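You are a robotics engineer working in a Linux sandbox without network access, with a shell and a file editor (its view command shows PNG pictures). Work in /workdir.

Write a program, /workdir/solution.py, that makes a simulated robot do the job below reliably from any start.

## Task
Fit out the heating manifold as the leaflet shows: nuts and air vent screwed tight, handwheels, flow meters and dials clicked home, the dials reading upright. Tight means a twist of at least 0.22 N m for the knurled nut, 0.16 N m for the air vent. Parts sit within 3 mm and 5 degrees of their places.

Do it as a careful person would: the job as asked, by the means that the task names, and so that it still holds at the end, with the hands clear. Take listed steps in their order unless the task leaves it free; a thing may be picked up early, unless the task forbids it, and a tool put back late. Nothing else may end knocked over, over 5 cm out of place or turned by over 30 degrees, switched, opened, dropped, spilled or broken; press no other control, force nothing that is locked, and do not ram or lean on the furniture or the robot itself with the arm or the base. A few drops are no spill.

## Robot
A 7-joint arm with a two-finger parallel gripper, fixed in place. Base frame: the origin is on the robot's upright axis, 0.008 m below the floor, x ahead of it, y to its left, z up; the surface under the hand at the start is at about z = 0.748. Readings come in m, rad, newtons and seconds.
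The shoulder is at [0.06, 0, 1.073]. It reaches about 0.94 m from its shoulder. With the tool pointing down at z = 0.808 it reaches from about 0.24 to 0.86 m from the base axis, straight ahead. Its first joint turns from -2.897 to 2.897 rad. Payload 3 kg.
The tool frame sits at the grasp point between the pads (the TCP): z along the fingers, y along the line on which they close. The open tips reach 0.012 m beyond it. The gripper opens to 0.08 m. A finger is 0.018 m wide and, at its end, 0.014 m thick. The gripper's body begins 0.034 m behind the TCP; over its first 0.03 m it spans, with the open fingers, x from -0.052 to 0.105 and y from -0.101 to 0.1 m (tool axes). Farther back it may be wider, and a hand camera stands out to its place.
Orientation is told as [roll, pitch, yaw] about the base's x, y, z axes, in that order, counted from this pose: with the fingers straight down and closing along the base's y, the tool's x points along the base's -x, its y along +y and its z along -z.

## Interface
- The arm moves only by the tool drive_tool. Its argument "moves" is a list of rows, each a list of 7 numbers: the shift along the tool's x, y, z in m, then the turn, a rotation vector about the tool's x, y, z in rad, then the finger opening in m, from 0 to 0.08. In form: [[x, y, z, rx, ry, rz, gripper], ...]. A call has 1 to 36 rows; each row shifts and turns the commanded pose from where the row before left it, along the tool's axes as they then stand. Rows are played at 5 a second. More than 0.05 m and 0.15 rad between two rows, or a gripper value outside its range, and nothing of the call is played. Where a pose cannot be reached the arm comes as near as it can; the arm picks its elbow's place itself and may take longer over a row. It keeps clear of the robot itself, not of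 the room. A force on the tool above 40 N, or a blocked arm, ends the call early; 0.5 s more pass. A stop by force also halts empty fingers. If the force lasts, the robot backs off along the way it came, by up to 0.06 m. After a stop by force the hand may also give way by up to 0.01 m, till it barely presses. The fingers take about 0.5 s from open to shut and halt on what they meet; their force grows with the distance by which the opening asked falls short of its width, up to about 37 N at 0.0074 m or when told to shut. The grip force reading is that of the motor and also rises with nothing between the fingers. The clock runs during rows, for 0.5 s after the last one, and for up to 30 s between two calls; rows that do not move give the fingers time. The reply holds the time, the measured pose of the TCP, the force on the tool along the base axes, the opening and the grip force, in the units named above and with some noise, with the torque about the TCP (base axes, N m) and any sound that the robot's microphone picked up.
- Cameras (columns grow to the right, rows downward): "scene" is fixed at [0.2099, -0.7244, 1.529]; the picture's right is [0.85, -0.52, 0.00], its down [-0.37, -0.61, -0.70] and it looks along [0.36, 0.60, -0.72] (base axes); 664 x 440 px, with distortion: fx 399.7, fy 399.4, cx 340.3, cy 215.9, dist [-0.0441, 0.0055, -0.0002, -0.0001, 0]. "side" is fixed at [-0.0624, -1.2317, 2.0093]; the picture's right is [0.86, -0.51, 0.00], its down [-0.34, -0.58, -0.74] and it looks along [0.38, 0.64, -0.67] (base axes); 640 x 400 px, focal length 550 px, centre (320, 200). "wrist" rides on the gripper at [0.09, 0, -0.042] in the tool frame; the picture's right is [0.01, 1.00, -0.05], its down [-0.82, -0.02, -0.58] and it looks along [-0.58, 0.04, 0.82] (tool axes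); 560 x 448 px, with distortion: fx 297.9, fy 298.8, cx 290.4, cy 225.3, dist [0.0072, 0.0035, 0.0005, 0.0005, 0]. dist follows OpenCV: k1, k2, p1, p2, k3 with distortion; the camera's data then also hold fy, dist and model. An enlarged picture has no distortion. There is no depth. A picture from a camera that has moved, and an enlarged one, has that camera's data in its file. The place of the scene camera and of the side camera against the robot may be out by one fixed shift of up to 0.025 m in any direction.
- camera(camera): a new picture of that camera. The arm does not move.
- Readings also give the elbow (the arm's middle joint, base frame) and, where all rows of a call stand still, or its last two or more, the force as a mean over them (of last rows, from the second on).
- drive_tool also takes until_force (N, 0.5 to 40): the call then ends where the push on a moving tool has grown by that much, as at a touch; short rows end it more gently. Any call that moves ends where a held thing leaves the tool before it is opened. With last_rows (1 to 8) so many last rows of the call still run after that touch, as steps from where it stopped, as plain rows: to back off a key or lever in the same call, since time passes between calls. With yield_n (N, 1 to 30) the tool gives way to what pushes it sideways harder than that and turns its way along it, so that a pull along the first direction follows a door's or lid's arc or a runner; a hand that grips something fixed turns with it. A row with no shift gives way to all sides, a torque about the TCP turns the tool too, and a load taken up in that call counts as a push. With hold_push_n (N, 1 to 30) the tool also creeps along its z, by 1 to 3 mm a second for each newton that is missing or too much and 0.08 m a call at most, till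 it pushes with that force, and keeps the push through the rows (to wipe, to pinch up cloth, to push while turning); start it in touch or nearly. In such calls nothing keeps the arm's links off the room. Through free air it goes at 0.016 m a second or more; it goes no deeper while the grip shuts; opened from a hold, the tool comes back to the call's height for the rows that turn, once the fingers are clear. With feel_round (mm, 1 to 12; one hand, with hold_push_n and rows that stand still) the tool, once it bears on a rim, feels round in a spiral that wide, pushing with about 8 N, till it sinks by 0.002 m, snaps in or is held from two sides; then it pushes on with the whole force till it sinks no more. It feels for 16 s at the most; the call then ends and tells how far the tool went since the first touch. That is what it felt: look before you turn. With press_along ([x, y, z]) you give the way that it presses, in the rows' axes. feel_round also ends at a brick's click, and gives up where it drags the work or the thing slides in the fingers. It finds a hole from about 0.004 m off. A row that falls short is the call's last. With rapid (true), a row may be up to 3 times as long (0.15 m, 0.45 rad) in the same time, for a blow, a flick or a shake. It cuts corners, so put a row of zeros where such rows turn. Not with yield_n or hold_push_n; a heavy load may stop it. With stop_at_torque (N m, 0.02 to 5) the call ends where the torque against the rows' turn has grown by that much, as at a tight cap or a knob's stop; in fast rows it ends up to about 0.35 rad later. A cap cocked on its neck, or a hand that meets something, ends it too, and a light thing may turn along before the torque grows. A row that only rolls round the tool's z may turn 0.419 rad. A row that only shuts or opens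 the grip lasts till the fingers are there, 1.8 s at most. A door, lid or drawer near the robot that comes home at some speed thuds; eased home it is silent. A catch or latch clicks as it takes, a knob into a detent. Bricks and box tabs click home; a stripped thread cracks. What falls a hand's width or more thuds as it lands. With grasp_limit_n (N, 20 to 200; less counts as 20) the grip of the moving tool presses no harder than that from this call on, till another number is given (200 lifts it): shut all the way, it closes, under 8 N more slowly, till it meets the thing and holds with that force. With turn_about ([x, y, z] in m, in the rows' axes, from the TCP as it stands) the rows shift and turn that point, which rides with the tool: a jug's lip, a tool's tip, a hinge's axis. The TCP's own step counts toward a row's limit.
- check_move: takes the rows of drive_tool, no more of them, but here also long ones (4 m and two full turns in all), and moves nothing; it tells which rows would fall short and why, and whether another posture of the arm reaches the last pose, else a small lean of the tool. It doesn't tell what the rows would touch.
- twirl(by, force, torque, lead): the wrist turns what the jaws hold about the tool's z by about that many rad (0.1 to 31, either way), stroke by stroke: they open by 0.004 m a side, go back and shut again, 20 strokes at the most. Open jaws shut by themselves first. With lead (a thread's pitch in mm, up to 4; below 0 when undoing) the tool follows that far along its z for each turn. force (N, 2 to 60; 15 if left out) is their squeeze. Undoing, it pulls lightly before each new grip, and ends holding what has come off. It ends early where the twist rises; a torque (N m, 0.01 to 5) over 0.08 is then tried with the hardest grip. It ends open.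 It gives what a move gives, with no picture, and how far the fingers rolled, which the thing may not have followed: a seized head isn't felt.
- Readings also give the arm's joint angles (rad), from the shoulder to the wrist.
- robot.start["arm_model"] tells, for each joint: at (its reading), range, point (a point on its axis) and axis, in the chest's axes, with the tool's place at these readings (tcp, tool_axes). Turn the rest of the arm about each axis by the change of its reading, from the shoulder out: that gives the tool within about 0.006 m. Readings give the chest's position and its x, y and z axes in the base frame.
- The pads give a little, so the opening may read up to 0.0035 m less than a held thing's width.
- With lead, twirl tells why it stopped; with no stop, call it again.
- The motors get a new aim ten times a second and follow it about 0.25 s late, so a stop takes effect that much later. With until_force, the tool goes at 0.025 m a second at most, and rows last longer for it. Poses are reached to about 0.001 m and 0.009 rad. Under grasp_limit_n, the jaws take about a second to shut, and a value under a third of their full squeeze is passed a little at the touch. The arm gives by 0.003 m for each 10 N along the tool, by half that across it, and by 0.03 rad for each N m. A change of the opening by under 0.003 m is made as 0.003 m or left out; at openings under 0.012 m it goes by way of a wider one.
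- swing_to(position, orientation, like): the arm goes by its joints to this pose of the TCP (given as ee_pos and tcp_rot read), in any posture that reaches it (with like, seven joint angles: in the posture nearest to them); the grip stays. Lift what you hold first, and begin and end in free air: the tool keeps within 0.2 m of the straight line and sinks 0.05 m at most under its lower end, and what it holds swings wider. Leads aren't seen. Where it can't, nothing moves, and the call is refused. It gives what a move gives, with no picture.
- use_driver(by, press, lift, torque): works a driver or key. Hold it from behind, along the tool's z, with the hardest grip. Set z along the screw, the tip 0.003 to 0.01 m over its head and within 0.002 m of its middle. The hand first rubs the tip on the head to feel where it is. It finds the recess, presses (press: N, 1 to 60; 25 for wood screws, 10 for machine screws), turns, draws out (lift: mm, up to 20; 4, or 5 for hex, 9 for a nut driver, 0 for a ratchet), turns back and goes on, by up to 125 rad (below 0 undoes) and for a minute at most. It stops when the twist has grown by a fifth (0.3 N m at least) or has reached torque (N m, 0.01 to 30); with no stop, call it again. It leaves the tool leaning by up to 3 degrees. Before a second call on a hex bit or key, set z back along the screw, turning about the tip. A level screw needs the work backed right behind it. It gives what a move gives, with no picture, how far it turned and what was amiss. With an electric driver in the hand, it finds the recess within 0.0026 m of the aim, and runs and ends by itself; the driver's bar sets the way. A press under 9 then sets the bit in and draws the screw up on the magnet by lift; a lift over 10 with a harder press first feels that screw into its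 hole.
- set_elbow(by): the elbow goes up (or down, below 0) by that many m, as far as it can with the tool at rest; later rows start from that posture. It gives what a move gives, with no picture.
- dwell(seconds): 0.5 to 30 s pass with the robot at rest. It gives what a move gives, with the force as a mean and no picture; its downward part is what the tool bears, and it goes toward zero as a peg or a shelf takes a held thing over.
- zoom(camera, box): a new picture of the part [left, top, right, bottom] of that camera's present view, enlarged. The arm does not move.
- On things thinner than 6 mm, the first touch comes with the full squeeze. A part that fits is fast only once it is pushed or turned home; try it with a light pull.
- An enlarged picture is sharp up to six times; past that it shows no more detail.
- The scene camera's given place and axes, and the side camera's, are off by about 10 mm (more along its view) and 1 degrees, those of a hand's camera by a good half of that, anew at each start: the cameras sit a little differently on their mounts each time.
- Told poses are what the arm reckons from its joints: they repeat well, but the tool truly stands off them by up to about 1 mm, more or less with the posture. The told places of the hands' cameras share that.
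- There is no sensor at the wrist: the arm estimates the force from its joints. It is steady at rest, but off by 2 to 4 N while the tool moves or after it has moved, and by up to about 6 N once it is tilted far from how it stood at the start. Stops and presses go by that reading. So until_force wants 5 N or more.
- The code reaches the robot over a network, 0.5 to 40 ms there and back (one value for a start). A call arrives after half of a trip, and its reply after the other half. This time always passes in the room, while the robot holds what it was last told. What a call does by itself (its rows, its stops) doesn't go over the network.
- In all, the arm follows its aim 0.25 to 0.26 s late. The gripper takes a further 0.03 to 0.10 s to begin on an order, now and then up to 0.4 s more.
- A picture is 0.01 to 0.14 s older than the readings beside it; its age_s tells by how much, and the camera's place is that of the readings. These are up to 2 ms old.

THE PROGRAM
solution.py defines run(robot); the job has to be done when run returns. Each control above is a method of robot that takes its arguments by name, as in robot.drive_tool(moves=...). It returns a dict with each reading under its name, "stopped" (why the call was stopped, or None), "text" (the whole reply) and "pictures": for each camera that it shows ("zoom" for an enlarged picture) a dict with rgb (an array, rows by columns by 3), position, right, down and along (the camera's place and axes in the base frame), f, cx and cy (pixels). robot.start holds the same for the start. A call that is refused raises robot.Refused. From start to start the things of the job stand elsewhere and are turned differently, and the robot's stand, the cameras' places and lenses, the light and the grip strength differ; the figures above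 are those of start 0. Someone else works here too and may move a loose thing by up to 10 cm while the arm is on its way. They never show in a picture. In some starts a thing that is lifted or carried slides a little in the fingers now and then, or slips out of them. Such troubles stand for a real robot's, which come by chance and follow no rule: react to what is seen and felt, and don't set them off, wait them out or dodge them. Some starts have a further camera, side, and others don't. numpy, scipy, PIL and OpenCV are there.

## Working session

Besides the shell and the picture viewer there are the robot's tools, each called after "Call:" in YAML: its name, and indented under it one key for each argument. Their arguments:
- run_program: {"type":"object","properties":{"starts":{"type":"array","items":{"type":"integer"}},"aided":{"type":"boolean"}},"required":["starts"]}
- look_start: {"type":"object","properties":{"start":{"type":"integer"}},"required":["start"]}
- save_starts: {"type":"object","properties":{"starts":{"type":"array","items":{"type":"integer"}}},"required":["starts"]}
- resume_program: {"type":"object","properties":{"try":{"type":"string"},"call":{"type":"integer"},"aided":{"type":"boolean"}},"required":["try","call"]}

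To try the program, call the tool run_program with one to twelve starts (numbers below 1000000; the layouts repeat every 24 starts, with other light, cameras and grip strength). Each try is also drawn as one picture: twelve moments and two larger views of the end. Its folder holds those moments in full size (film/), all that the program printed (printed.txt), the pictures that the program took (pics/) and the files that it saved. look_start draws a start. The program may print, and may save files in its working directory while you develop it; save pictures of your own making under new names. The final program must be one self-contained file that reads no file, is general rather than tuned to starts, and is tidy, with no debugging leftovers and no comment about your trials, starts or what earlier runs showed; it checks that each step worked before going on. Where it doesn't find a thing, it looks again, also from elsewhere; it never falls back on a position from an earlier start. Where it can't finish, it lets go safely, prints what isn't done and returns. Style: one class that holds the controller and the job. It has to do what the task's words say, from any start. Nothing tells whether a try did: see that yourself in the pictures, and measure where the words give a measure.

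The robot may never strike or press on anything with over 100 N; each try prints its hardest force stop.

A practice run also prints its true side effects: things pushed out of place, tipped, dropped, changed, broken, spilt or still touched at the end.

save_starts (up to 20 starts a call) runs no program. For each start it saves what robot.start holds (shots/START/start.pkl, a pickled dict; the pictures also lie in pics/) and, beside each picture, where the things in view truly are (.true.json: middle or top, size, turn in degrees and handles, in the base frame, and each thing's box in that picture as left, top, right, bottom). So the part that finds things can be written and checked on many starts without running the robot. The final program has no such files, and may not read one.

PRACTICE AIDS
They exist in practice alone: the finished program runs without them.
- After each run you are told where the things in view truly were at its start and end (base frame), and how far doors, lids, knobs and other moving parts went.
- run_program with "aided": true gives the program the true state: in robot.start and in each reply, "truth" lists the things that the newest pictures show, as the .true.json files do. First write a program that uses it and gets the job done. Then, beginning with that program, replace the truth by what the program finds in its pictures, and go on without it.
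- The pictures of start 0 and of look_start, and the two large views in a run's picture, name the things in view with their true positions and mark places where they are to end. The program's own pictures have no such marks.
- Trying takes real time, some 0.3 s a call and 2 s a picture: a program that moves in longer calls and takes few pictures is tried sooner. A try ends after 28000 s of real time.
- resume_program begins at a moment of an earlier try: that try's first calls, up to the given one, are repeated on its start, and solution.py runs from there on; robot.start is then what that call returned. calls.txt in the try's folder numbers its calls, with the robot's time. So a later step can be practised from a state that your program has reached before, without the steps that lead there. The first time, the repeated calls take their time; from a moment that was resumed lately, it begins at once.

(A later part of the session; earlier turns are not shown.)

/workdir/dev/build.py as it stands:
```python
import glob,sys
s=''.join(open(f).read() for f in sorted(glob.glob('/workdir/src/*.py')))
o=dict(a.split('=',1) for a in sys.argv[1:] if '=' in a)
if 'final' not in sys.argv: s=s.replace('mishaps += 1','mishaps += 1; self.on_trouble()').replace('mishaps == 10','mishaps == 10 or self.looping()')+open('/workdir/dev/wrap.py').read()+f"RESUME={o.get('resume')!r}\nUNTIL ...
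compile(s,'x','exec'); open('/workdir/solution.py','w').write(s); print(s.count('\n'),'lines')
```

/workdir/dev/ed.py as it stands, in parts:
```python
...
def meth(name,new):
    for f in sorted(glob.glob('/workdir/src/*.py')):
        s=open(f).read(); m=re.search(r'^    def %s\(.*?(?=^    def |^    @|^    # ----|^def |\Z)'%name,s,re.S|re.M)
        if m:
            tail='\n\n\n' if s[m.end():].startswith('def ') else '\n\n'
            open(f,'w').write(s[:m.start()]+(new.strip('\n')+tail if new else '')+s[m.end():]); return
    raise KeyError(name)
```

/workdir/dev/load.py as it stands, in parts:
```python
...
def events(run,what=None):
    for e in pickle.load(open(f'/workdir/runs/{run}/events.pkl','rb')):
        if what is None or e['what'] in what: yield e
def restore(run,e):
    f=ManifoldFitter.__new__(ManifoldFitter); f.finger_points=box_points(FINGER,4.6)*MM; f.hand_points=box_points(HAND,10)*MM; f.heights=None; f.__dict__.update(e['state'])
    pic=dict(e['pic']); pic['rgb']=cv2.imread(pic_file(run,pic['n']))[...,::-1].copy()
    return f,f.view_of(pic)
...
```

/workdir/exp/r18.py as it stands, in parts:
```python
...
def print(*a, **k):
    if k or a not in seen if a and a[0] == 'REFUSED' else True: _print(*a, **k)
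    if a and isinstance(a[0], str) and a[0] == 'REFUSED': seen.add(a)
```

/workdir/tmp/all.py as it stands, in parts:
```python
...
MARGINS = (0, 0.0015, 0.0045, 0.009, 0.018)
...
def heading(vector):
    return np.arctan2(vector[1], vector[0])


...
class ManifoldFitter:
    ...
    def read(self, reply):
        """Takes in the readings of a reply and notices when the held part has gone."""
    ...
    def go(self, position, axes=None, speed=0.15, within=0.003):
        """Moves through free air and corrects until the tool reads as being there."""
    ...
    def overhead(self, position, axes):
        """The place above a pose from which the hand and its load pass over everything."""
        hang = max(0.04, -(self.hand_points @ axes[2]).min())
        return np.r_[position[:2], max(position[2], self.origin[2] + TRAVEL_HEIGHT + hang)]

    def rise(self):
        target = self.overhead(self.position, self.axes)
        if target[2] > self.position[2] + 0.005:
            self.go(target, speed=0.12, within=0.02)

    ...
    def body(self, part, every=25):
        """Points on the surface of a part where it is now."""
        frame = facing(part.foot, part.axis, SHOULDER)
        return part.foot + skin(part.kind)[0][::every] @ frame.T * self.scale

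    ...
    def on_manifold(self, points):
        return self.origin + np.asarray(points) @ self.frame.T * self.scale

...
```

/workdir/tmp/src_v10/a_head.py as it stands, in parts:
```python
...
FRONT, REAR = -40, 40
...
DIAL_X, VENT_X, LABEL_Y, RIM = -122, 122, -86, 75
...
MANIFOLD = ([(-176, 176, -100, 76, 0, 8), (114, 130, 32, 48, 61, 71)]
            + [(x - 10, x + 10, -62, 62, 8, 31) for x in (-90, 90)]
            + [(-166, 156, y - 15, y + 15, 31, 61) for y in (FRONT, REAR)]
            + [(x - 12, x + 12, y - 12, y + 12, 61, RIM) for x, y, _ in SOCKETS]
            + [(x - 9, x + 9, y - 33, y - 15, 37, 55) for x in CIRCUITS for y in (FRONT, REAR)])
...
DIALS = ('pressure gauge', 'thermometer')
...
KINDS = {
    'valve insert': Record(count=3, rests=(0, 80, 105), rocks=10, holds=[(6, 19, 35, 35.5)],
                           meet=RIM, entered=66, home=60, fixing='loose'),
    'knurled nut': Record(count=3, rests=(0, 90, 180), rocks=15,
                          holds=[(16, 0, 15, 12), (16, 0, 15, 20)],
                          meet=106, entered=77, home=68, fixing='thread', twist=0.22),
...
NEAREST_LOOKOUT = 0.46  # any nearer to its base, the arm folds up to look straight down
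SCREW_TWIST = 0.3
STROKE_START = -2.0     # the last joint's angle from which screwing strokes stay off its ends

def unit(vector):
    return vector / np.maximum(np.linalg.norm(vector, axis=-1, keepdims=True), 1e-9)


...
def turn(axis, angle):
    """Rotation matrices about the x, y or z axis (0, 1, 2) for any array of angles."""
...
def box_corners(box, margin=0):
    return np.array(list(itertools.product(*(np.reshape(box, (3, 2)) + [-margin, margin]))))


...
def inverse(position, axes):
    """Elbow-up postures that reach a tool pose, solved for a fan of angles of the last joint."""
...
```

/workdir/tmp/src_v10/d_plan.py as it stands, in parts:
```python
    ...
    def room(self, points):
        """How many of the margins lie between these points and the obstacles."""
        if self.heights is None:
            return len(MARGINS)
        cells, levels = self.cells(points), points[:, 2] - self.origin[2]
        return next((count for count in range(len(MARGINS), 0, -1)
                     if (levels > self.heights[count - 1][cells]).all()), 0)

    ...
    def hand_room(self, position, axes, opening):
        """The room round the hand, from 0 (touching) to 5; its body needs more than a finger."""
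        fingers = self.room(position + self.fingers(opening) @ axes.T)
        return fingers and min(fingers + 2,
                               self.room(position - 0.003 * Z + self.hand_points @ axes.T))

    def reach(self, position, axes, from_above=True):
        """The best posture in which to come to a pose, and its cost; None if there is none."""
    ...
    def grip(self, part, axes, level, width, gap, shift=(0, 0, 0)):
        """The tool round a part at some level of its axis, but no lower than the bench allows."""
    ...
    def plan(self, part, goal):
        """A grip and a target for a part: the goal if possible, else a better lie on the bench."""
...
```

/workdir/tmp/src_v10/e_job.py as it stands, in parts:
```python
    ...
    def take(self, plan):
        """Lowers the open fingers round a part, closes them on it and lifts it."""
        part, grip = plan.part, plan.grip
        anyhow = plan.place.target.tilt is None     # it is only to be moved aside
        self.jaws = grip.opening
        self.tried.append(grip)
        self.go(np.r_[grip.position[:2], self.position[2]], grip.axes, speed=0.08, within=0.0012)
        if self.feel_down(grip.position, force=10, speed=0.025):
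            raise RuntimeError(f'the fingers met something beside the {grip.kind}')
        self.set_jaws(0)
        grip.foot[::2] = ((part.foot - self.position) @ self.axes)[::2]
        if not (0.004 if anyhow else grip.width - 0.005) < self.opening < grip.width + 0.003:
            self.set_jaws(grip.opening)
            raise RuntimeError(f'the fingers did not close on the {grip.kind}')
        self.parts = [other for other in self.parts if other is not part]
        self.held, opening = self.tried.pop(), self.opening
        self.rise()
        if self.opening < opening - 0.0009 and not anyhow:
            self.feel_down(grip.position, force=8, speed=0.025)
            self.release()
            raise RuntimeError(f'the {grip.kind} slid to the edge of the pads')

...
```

View /workdir/runs/069_start197/film.png

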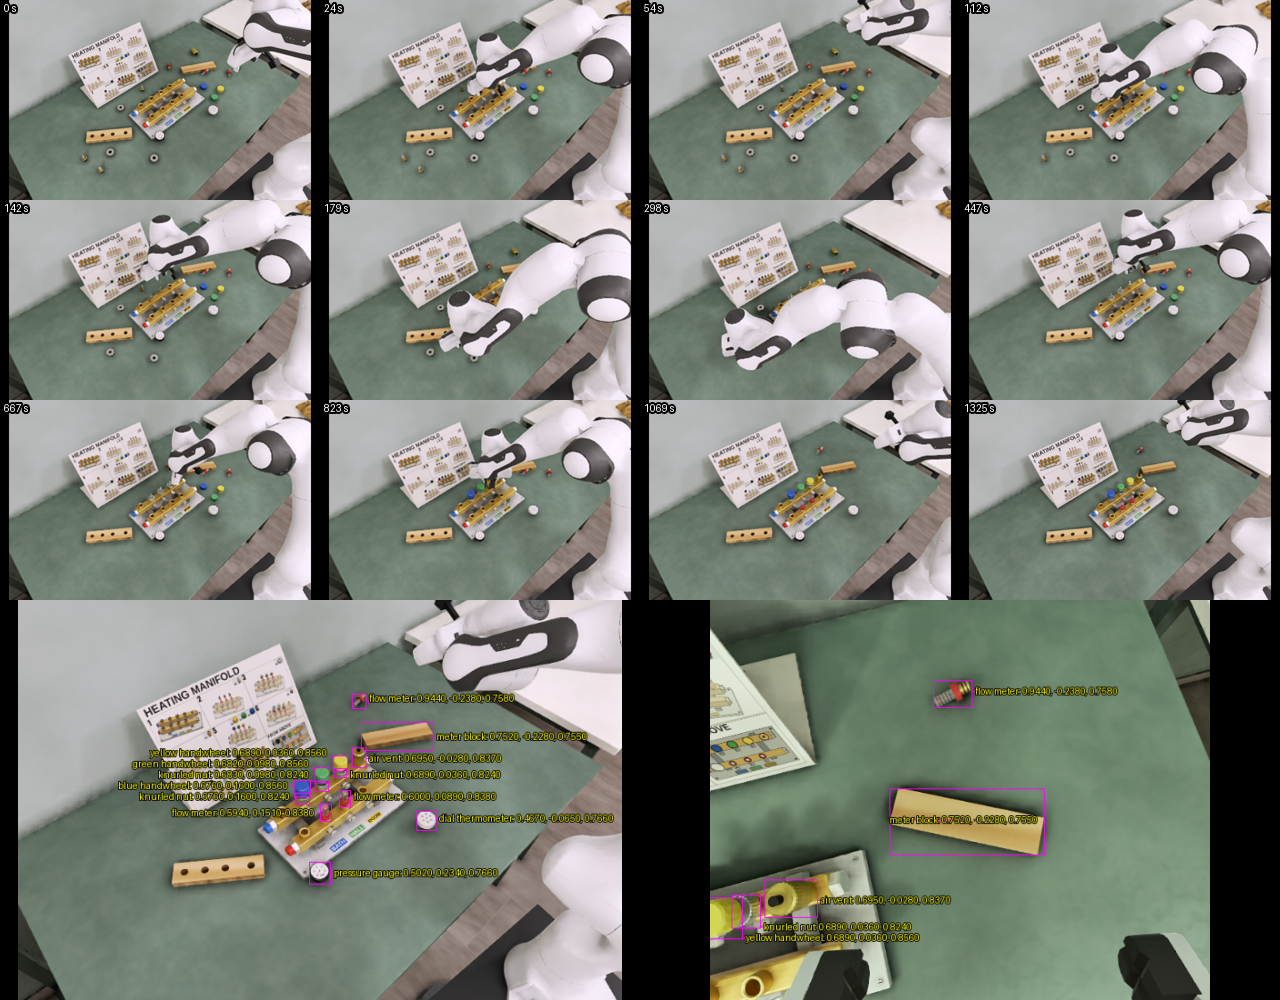

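```bash
cd /workdir && cat dev/ed.py && python - <<'E'
p='/workdir/src/d_plan.py'; s=open(p).read()
s=s.rstrip('\n')+'''

    def way_up(self, part, grip):
        """Where to lift a part to. From far out the way slants inward, beside the manifold."""
        top, load = self.overhead(grip.position, grip.axes), self.body(part) - grip.position
        excess = min(np.linalg.norm(top[:2]) - EASY_REACH, 0.15)
        if excess < 0.05:
            return top
        inward = -excess * unit(top * [1, 1, 0])
        low, high = box_corners(MANIFOLD[0], 30)[[0, -1], :2] * self.scale
        ends = [top + turn(2, yaw) @ inward * share
                for yaw in (0, 0.4, -0.4, 0.8, -0.8) for share in (1, 0.7, 0.4)]
        for end in sorted(ends, key=np.linalg.norm):
            under = ((end - self.origin) @ self.frame)[:2]
            rooms = (min(self.hand_room(point, grip.axes, grip.width), self.room(point + load))
                     for point in np.linspace(grip.position, end, 30)[1:])
            if (((under < low) | (under > high)).any() and self.reach(end, grip.axes)
                    and all(room >= min(3 + step // 2, 5) for step, room in enumerate(rooms))):
                return end
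        return top

'''
open(p,'w').write(s)
p='/workdir/src/a_head.py'; s=open(p).read()
s=s.replace("SCREW_TWIST = 0.3\n","EASY_REACH = 0.72       # from the base; a part that falls there stays within the arm's reach\nSCREW_TWIST = 0.3\n"); open(p,'w').write(s)
p='/workdir/src/e_job.py'; s=open(p).read()
a="""        self.held, opening = self.tried.pop(), self.opening
        self.rise()
"""
assert a in s
s=s.replace(a,"""        self.held, opening = self.tried.pop(), self.opening
        self.go(self.way_up(part, grip), speed=0.12, within=0.02)
"""); open(p,'w').write(s)
E
diff -r tmp/src_v10 src | head -60; tail -c 200 tmp/src_v10/d_plan.py | cat -A | tail -3
cat > dev/t_up.py <<'E'
exec(open('/workdir/dev/load.py').read())
cv2.setNumThreads(1)
for run in sys.argv[1:]:
    for e in events(run,['inspect']):
        t=e['state']['target']; r=np.linalg.norm(t.foot[:2])
        if r<0.8: continue
        f,v=restore(run,e); t=f.target
        goal=Record(kind=t.kind,foot=f.on_manifold([60 if t.kind not in DIALS else DIAL_X,FRONT if t.kind in ('flow meter','thermometer') else REAR,KINDS[t.kind].home]),axis=Z,tilt=0,short=0)
        p=f.plan(t,goal)
        if not p: continue
        t0=time.time(); end=f.way_up(t,p.grip); a,b=(np.linalg.norm(x[:2]) for x in (p.grip.position,end))
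        dq=np.abs(inverse(end,p.grip.axes)-p.grip.reach.posture).max(1).min()
        print(run[-3:],t.kind[:6],((t.foot-f.origin)@f.frame)[:2],'room',p.room,'r %.2f gain %.2f dq %.1f t %.1f'%(a,a-b,dq,time.time()-t0),flush=True)
E
python dev/t_up.py $(ls -d runs/065* | xargs -n1 basename) > tmp/up1.txt 2>&1 & python dev/t_up.py $(ls -d runs/054* | xargs -n1 basename) > tmp/up2.txt 2>&1; wait; cat tmp/up1.txt tmp/up2.txt | awk '{for(i=1;i<=NF;i++) if($i=="r") r=$(i+1); if (r>=0.85) print}' ; wc -l tmp/up?.txt
```

```text
import re,glob
def rep(old,new,n=1):
    hit=[f for f in sorted(glob.glob('/workdir/src/*.py')) if old in open(f).read()]
    assert len(hit)==1,(len(hit),old); s=open(hit[0]).read(); assert s.count(old)==n,(s.count(old),old); open(hit[0],'w').write(s.replace(old,new))
def meth(name,new):
    for f in sorted(glob.glob('/workdir/src/*.py')):
        s=open(f).read(); m=re.search(r'^    def %s\(.*?(?=^    def |^    @|^    # ----|^def |\Z)'%name,s,re.S|re.M)
        if m:
            tail='\n\n\n' if s[m.end():].startswith('def ') else '\n\n'
            open(f,'w').write(s[:m.start()]+(new.strip('\n')+tail if new else '')+s[m.end():]); return
    raise KeyError(name)
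diff -r tmp/src_v10/a_head.py src/a_head.py
126a127
> EASY_REACH = 0.72       # from the base; a part that falls there stays within the arm's reach
diff -r tmp/src_v10/d_plan.py src/d_plan.py
298a299,317
>     def way_up(self, part, grip):
>         """Where to lift a part to. From far out the way slants inward, beside the manifold."""
>         top, load = self.overhead(grip.position, grip.axes), self.body(part) - grip.position
>         excess = min(np.linalg.norm(top[:2]) - EASY_REACH, 0.15)
>         if excess < 0.05:
>             return top
>         inward = -excess * unit(top * [1, 1, 0])
>         low, high = box_corners(MANIFOLD[0], 30)[[0, -1], :2] * self.scale
>         ends = [top + turn(2, yaw) @ inward * share
>                 for yaw in (0, 0.4, -0.4, 0.8, -0.8) for share in (1, 0.7, 0.4)]
>         for end in sorted(ends, key=np.linalg.norm):
>             under = ((end - self.origin) @ self.frame)[:2]
>             rooms = (min(self.hand_room(point, grip.axes, grip.width), self.room(point + load))
>                      for point in np.linspace(grip.position, end, 30)[1:])
>             if (((under < low) | (under > high)).any() and self.reach(end, grip.axes)
>                     and all(room >= min(3 + step // 2, 5) for step, room in enumerate(rooms))):
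>                 return end
>         return top
> 
diff -r tmp/src_v10/e_job.py src/e_job.py
39c39
<         self.rise()
---
>         self.go(self.way_up(part, grip), speed=0.12, within=0.02)
                return position$
        return top$
$
t84 valve  [-0.45  0.09] room 4 r 0.88 gain 0.15 dq 0.8 t 0.0
t84 flow m [0.38 0.27] room 4 r 0.92 gain 0.15 dq 0.7 t 0.0
t85 valve  [-0.23  0.19] room 4 r 0.89 gain 0.14 dq 0.7 t 0.0
t85 flow m [0.36 0.13] room 4 r 0.88 gain 0.15 dq 1.0 t 0.0
t86 knurle [-0.46  0.19] room 4 r 0.86 gain 0.14 dq 0.7 t 0.0
t86 air ve [0.48 0.07] room 4 r 0.89 gain 0.14 dq 0.7 t 0.0
t86 flow m [0.22 0.18] room 4 r 0.87 gain 0.14 dq 0.8 t 0.0
t87 valve  [-0.4   0.22] room 4 r 0.92 gain 0.15 dq 0.7 t 0.0
t88 valve  [-0.29  0.2 ] room 4 r 0.90 gain 0.10 dq 0.7 t 0.0
t88 valve  [-0.41  0.15] room 4 r 0.91 gain 0.15 dq 0.7 t 0.0
t88 knurle [-0.3   0.14] room 4 r 0.85 gain 0.05 dq 0.5 t 0.0
t89 air ve [0.45 0.06] room 4 r 0.88 gain 0.15 dq 0.8 t 0.0
t90 knurle [-0.34  0.21] room 4 r 0.87 gain 0.15 dq 0.7 t 0.0
t90 flow m [0.34 0.22] room 4 r 0.89 gain 0.15 dq 0.8 t 0.0
t91 valve  [-0.32  0.2 ] room 4 r 0.93 gain 0.15 dq 0.8 t 0.0
t91 knurle [-0.23  0.16] room 4 r 0.86 gain 0.06 dq 0.6 t 0.0
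t91 air ve [0.52 0.1 ] room 4 r 0.87 gain 0.15 dq 0.7 t 0.0
t91 flow m [0.32 0.18] room 4 r 0.91 gain 0.15 dq 0.7 t 0.0
t92 blue h [0.35 0.23] room 4 r 0.86 gain 0.14 dq 0.8 t 0.0
t92 blue h [0.45 0.25] room 4 r 0.91 gain 0.15 dq 0.7 t 0.0
t92 flow m [0.2  0.24] room 4 r 0.87 gain 0.15 dq 0.8 t 0.0
t92 pressu [-0.32  0.1 ] room 4 r 0.85 gain 0.00 dq 0.0 t 0.0
t93 valve  [-0.34  0.15] room 4 r 0.87 gain 0.14 dq 0.7 t 0.0
t93 flow m [0.33 0.17] room 4 r 0.90 gain 0.14 dq 0.8 t 0.0
t94 valve  [-0.25  0.24] room 4 r 0.91 gain 0.15 dq 0.8 t 0.0
t94 flow m [0.52 0.04] room 4 r 0.87 gain 0.15 dq 0.6 t 0.0
t94 thermo [0.28 0.17] room 4 r 0.88 gain 0.11 dq 0.6 t 0.0
t95 flow m [0.31 0.16] room 4 r 0.86 gain 0.14 dq 1.0 t 0.0
t95 flow m [0.39 0.13] room 4 r 0.92 gain 0.15 dq 0.7 t 0.0
t95 thermo [0.18 0.26] room 4 r 0.92 gain 0.15 dq 0.8 t 0.0
144 knurle [-0.41  0.14] room 4 r 0.85 gain 0.12 dq 0.9 t 0.0
144 knurle [-0.24  0.21] room 4 r 0.86 gain 0.12 dq 0.9 t 0.0
145 valve  [-0.17  0.18] room 4 r 0.85 gain 0.09 dq 0.7 t 0.0
145 flow m [0.37 0.24] room 4 r 0.89 gain 0.15 dq 0.7 t 0.0
145 flow m [0.4  0.19] room 4 r 0.93 gain 0.10 dq 0.6 t 0.0
146 valve  [-0.23  0.19] room 4 r 0.88 gain 0.10 dq 0.6 t 0.0
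146 valve  [-0.14  0.17] room 4 r 0.85 gain 0.09 dq 0.4 t 0.0
146 thermo [0.29 0.18] room 4 r 0.90 gain 0.15 dq 0.8 t 0.0
146 flow m [0.37 0.17] room 4 r 0.92 gain 0.15 dq 0.8 t 0.0
147 valve  [-0.43  0.13] room 4 r 0.88 gain 0.10 dq 0.6 t 0.0
147 flow m [0.08 0.2 ] room 0 r 0.90 gain 0.00 dq 0.0 t 0.0
147 flow m [0.45 0.02] room 4 r 0.90 gain 0.15 dq 0.6 t 0.0
147 pressu [-0.3   0.19] room 4 r 0.90 gain 0.15 dq 0.8 t 0.0
148 valve  [-0.31  0.2 ] room 4 r 0.93 gain 0.15 dq 0.7 t 0.0
148 flow m [0.34 0.2 ] room 4 r 0.89 gain 0.10 dq 0.6 t 0.0
149 air ve [0.43 0.21] room 4 r 0.91 gain 0.15 dq 0.6 t 0.0
149 flow m [0.19 0.18] room 4 r 0.87 gain 0.14 dq 0.9 t 0.0
150 valve  [-0.14  0.12] room 4 r 0.85 gain 0.00 dq 0.0 t 0.0
150 knurle [-0.24  0.13] room 4 r 0.89 gain 0.07 dq 0.5 t 0.0
150 air ve [0.45 0.14] room 2 r 0.92 gain 0.00 dq 0.0 t 0.0
150 air ve [0.32 0.09] room 0 r 0.86 gain 0.00 dq 0.0 t 0.0
150 pressu [-0.34  0.15] room 4 r 0.94 gain 0.15 dq 0.7 t 0.0
152 valve  [-0.33  0.15] room 4 r 0.88 gain 0.15 dq 0.8 t 0.0
152 knurle [-0.52  0.01] room 4 r 0.88 gain 0.15 dq 0.7 t 0.0
153 air ve [0.52 0.05] room 4 r 0.89 gain 0.15 dq 0.7 t 0.0
154 knurle [-0.43  0.14] room 4 r 0.89 gain 0.15 dq 0.7 t 0.0
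154 flow m [0.46 0.11] room 4 r 0.87 gain 0.15 dq 0.8 t 0.0
154 pressu [-0.33  0.2 ] room 4 r 0.89 gain 0.15 dq 0.8 t 0.0
155 valve  [-0.35  0.13] room 4 r 0.85 gain 0.12 dq 0.6 t 0.0
155 valve  [-0.41  0.15] room 4 r 0.90 gain 0.15 dq 0.8 t 0.0
155 air ve [0.48 0.02] room 4 r 0.89 gain 0.15 dq 0.9 t 0.0
  51 tmp/up1.txt
  52 tmp/up2.txt
 103 total
```

```bash
cd /workdir && python - <<'E'
exec(open('/workdir/dev/ed.py').read())
meth('way_up','''
    def can_lift(self, part, grip, end):
        """Whether the arm and a part in its grip stay clear of things on a straight way up."""
        load = self.body(part) - grip.position
        for step, point in enumerate(np.linspace(grip.position, end, 30)[1:]):
            room = min(self.hand_room(point, grip.axes, grip.width), self.room(point + load))
            if room < min(3 + step // 2, len(MARGINS)) or not self.reach(point, grip.axes):
                return False
        return True

    def way_up(self, part, grip):
        """Where to lift a part to. From far out the way slants inward, beside the manifold."""
        top = self.overhead(grip.position, grip.axes)
        excess = min(np.linalg.norm(top[:2]) - EASY_REACH, 0.15)
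        if excess < 0.05:
            return top
        ends = [top - share * excess * turn(2, heading(top) + yaw) @ X
                for yaw in (0, 0.4, -0.4, 0.8, -0.8) for share in (1, 0.7, 0.4)]
        low, high = box_corners(MANIFOLD[0], 30)[[0, -1], :2] * self.scale
        for end in sorted(ends, key=np.linalg.norm):
            under = ((end - self.origin) @ self.frame)[:2]
            if ((under < low) | (under > high)).any() and self.can_lift(part, grip, end):
                return end
        return top
''')
E
cp tmp/up1.txt tmp/up1a.txt; cp tmp/up2.txt tmp/up2a.txt
python dev/t_up.py $(ls -d runs/065* | xargs -n1 basename) > tmp/up1.txt 2>&1 & python dev/t_up.py $(ls -d runs/054* | xargs -n1 basename) > tmp/up2.txt 2>&1; wait
for i in 1 2; do diff <(sed 's/ t [0-9.]*$//' tmp/up${i}a.txt) <(sed 's/ t [0-9.]*$//' tmp/up$i.txt); done; cat tmp/up1.txt tmp/up2.txt | awk '{print $NF}' | sort | uniq -c; python dev/build.py
```

```text
    100 0.0
      3 0.1
1626 lines
```

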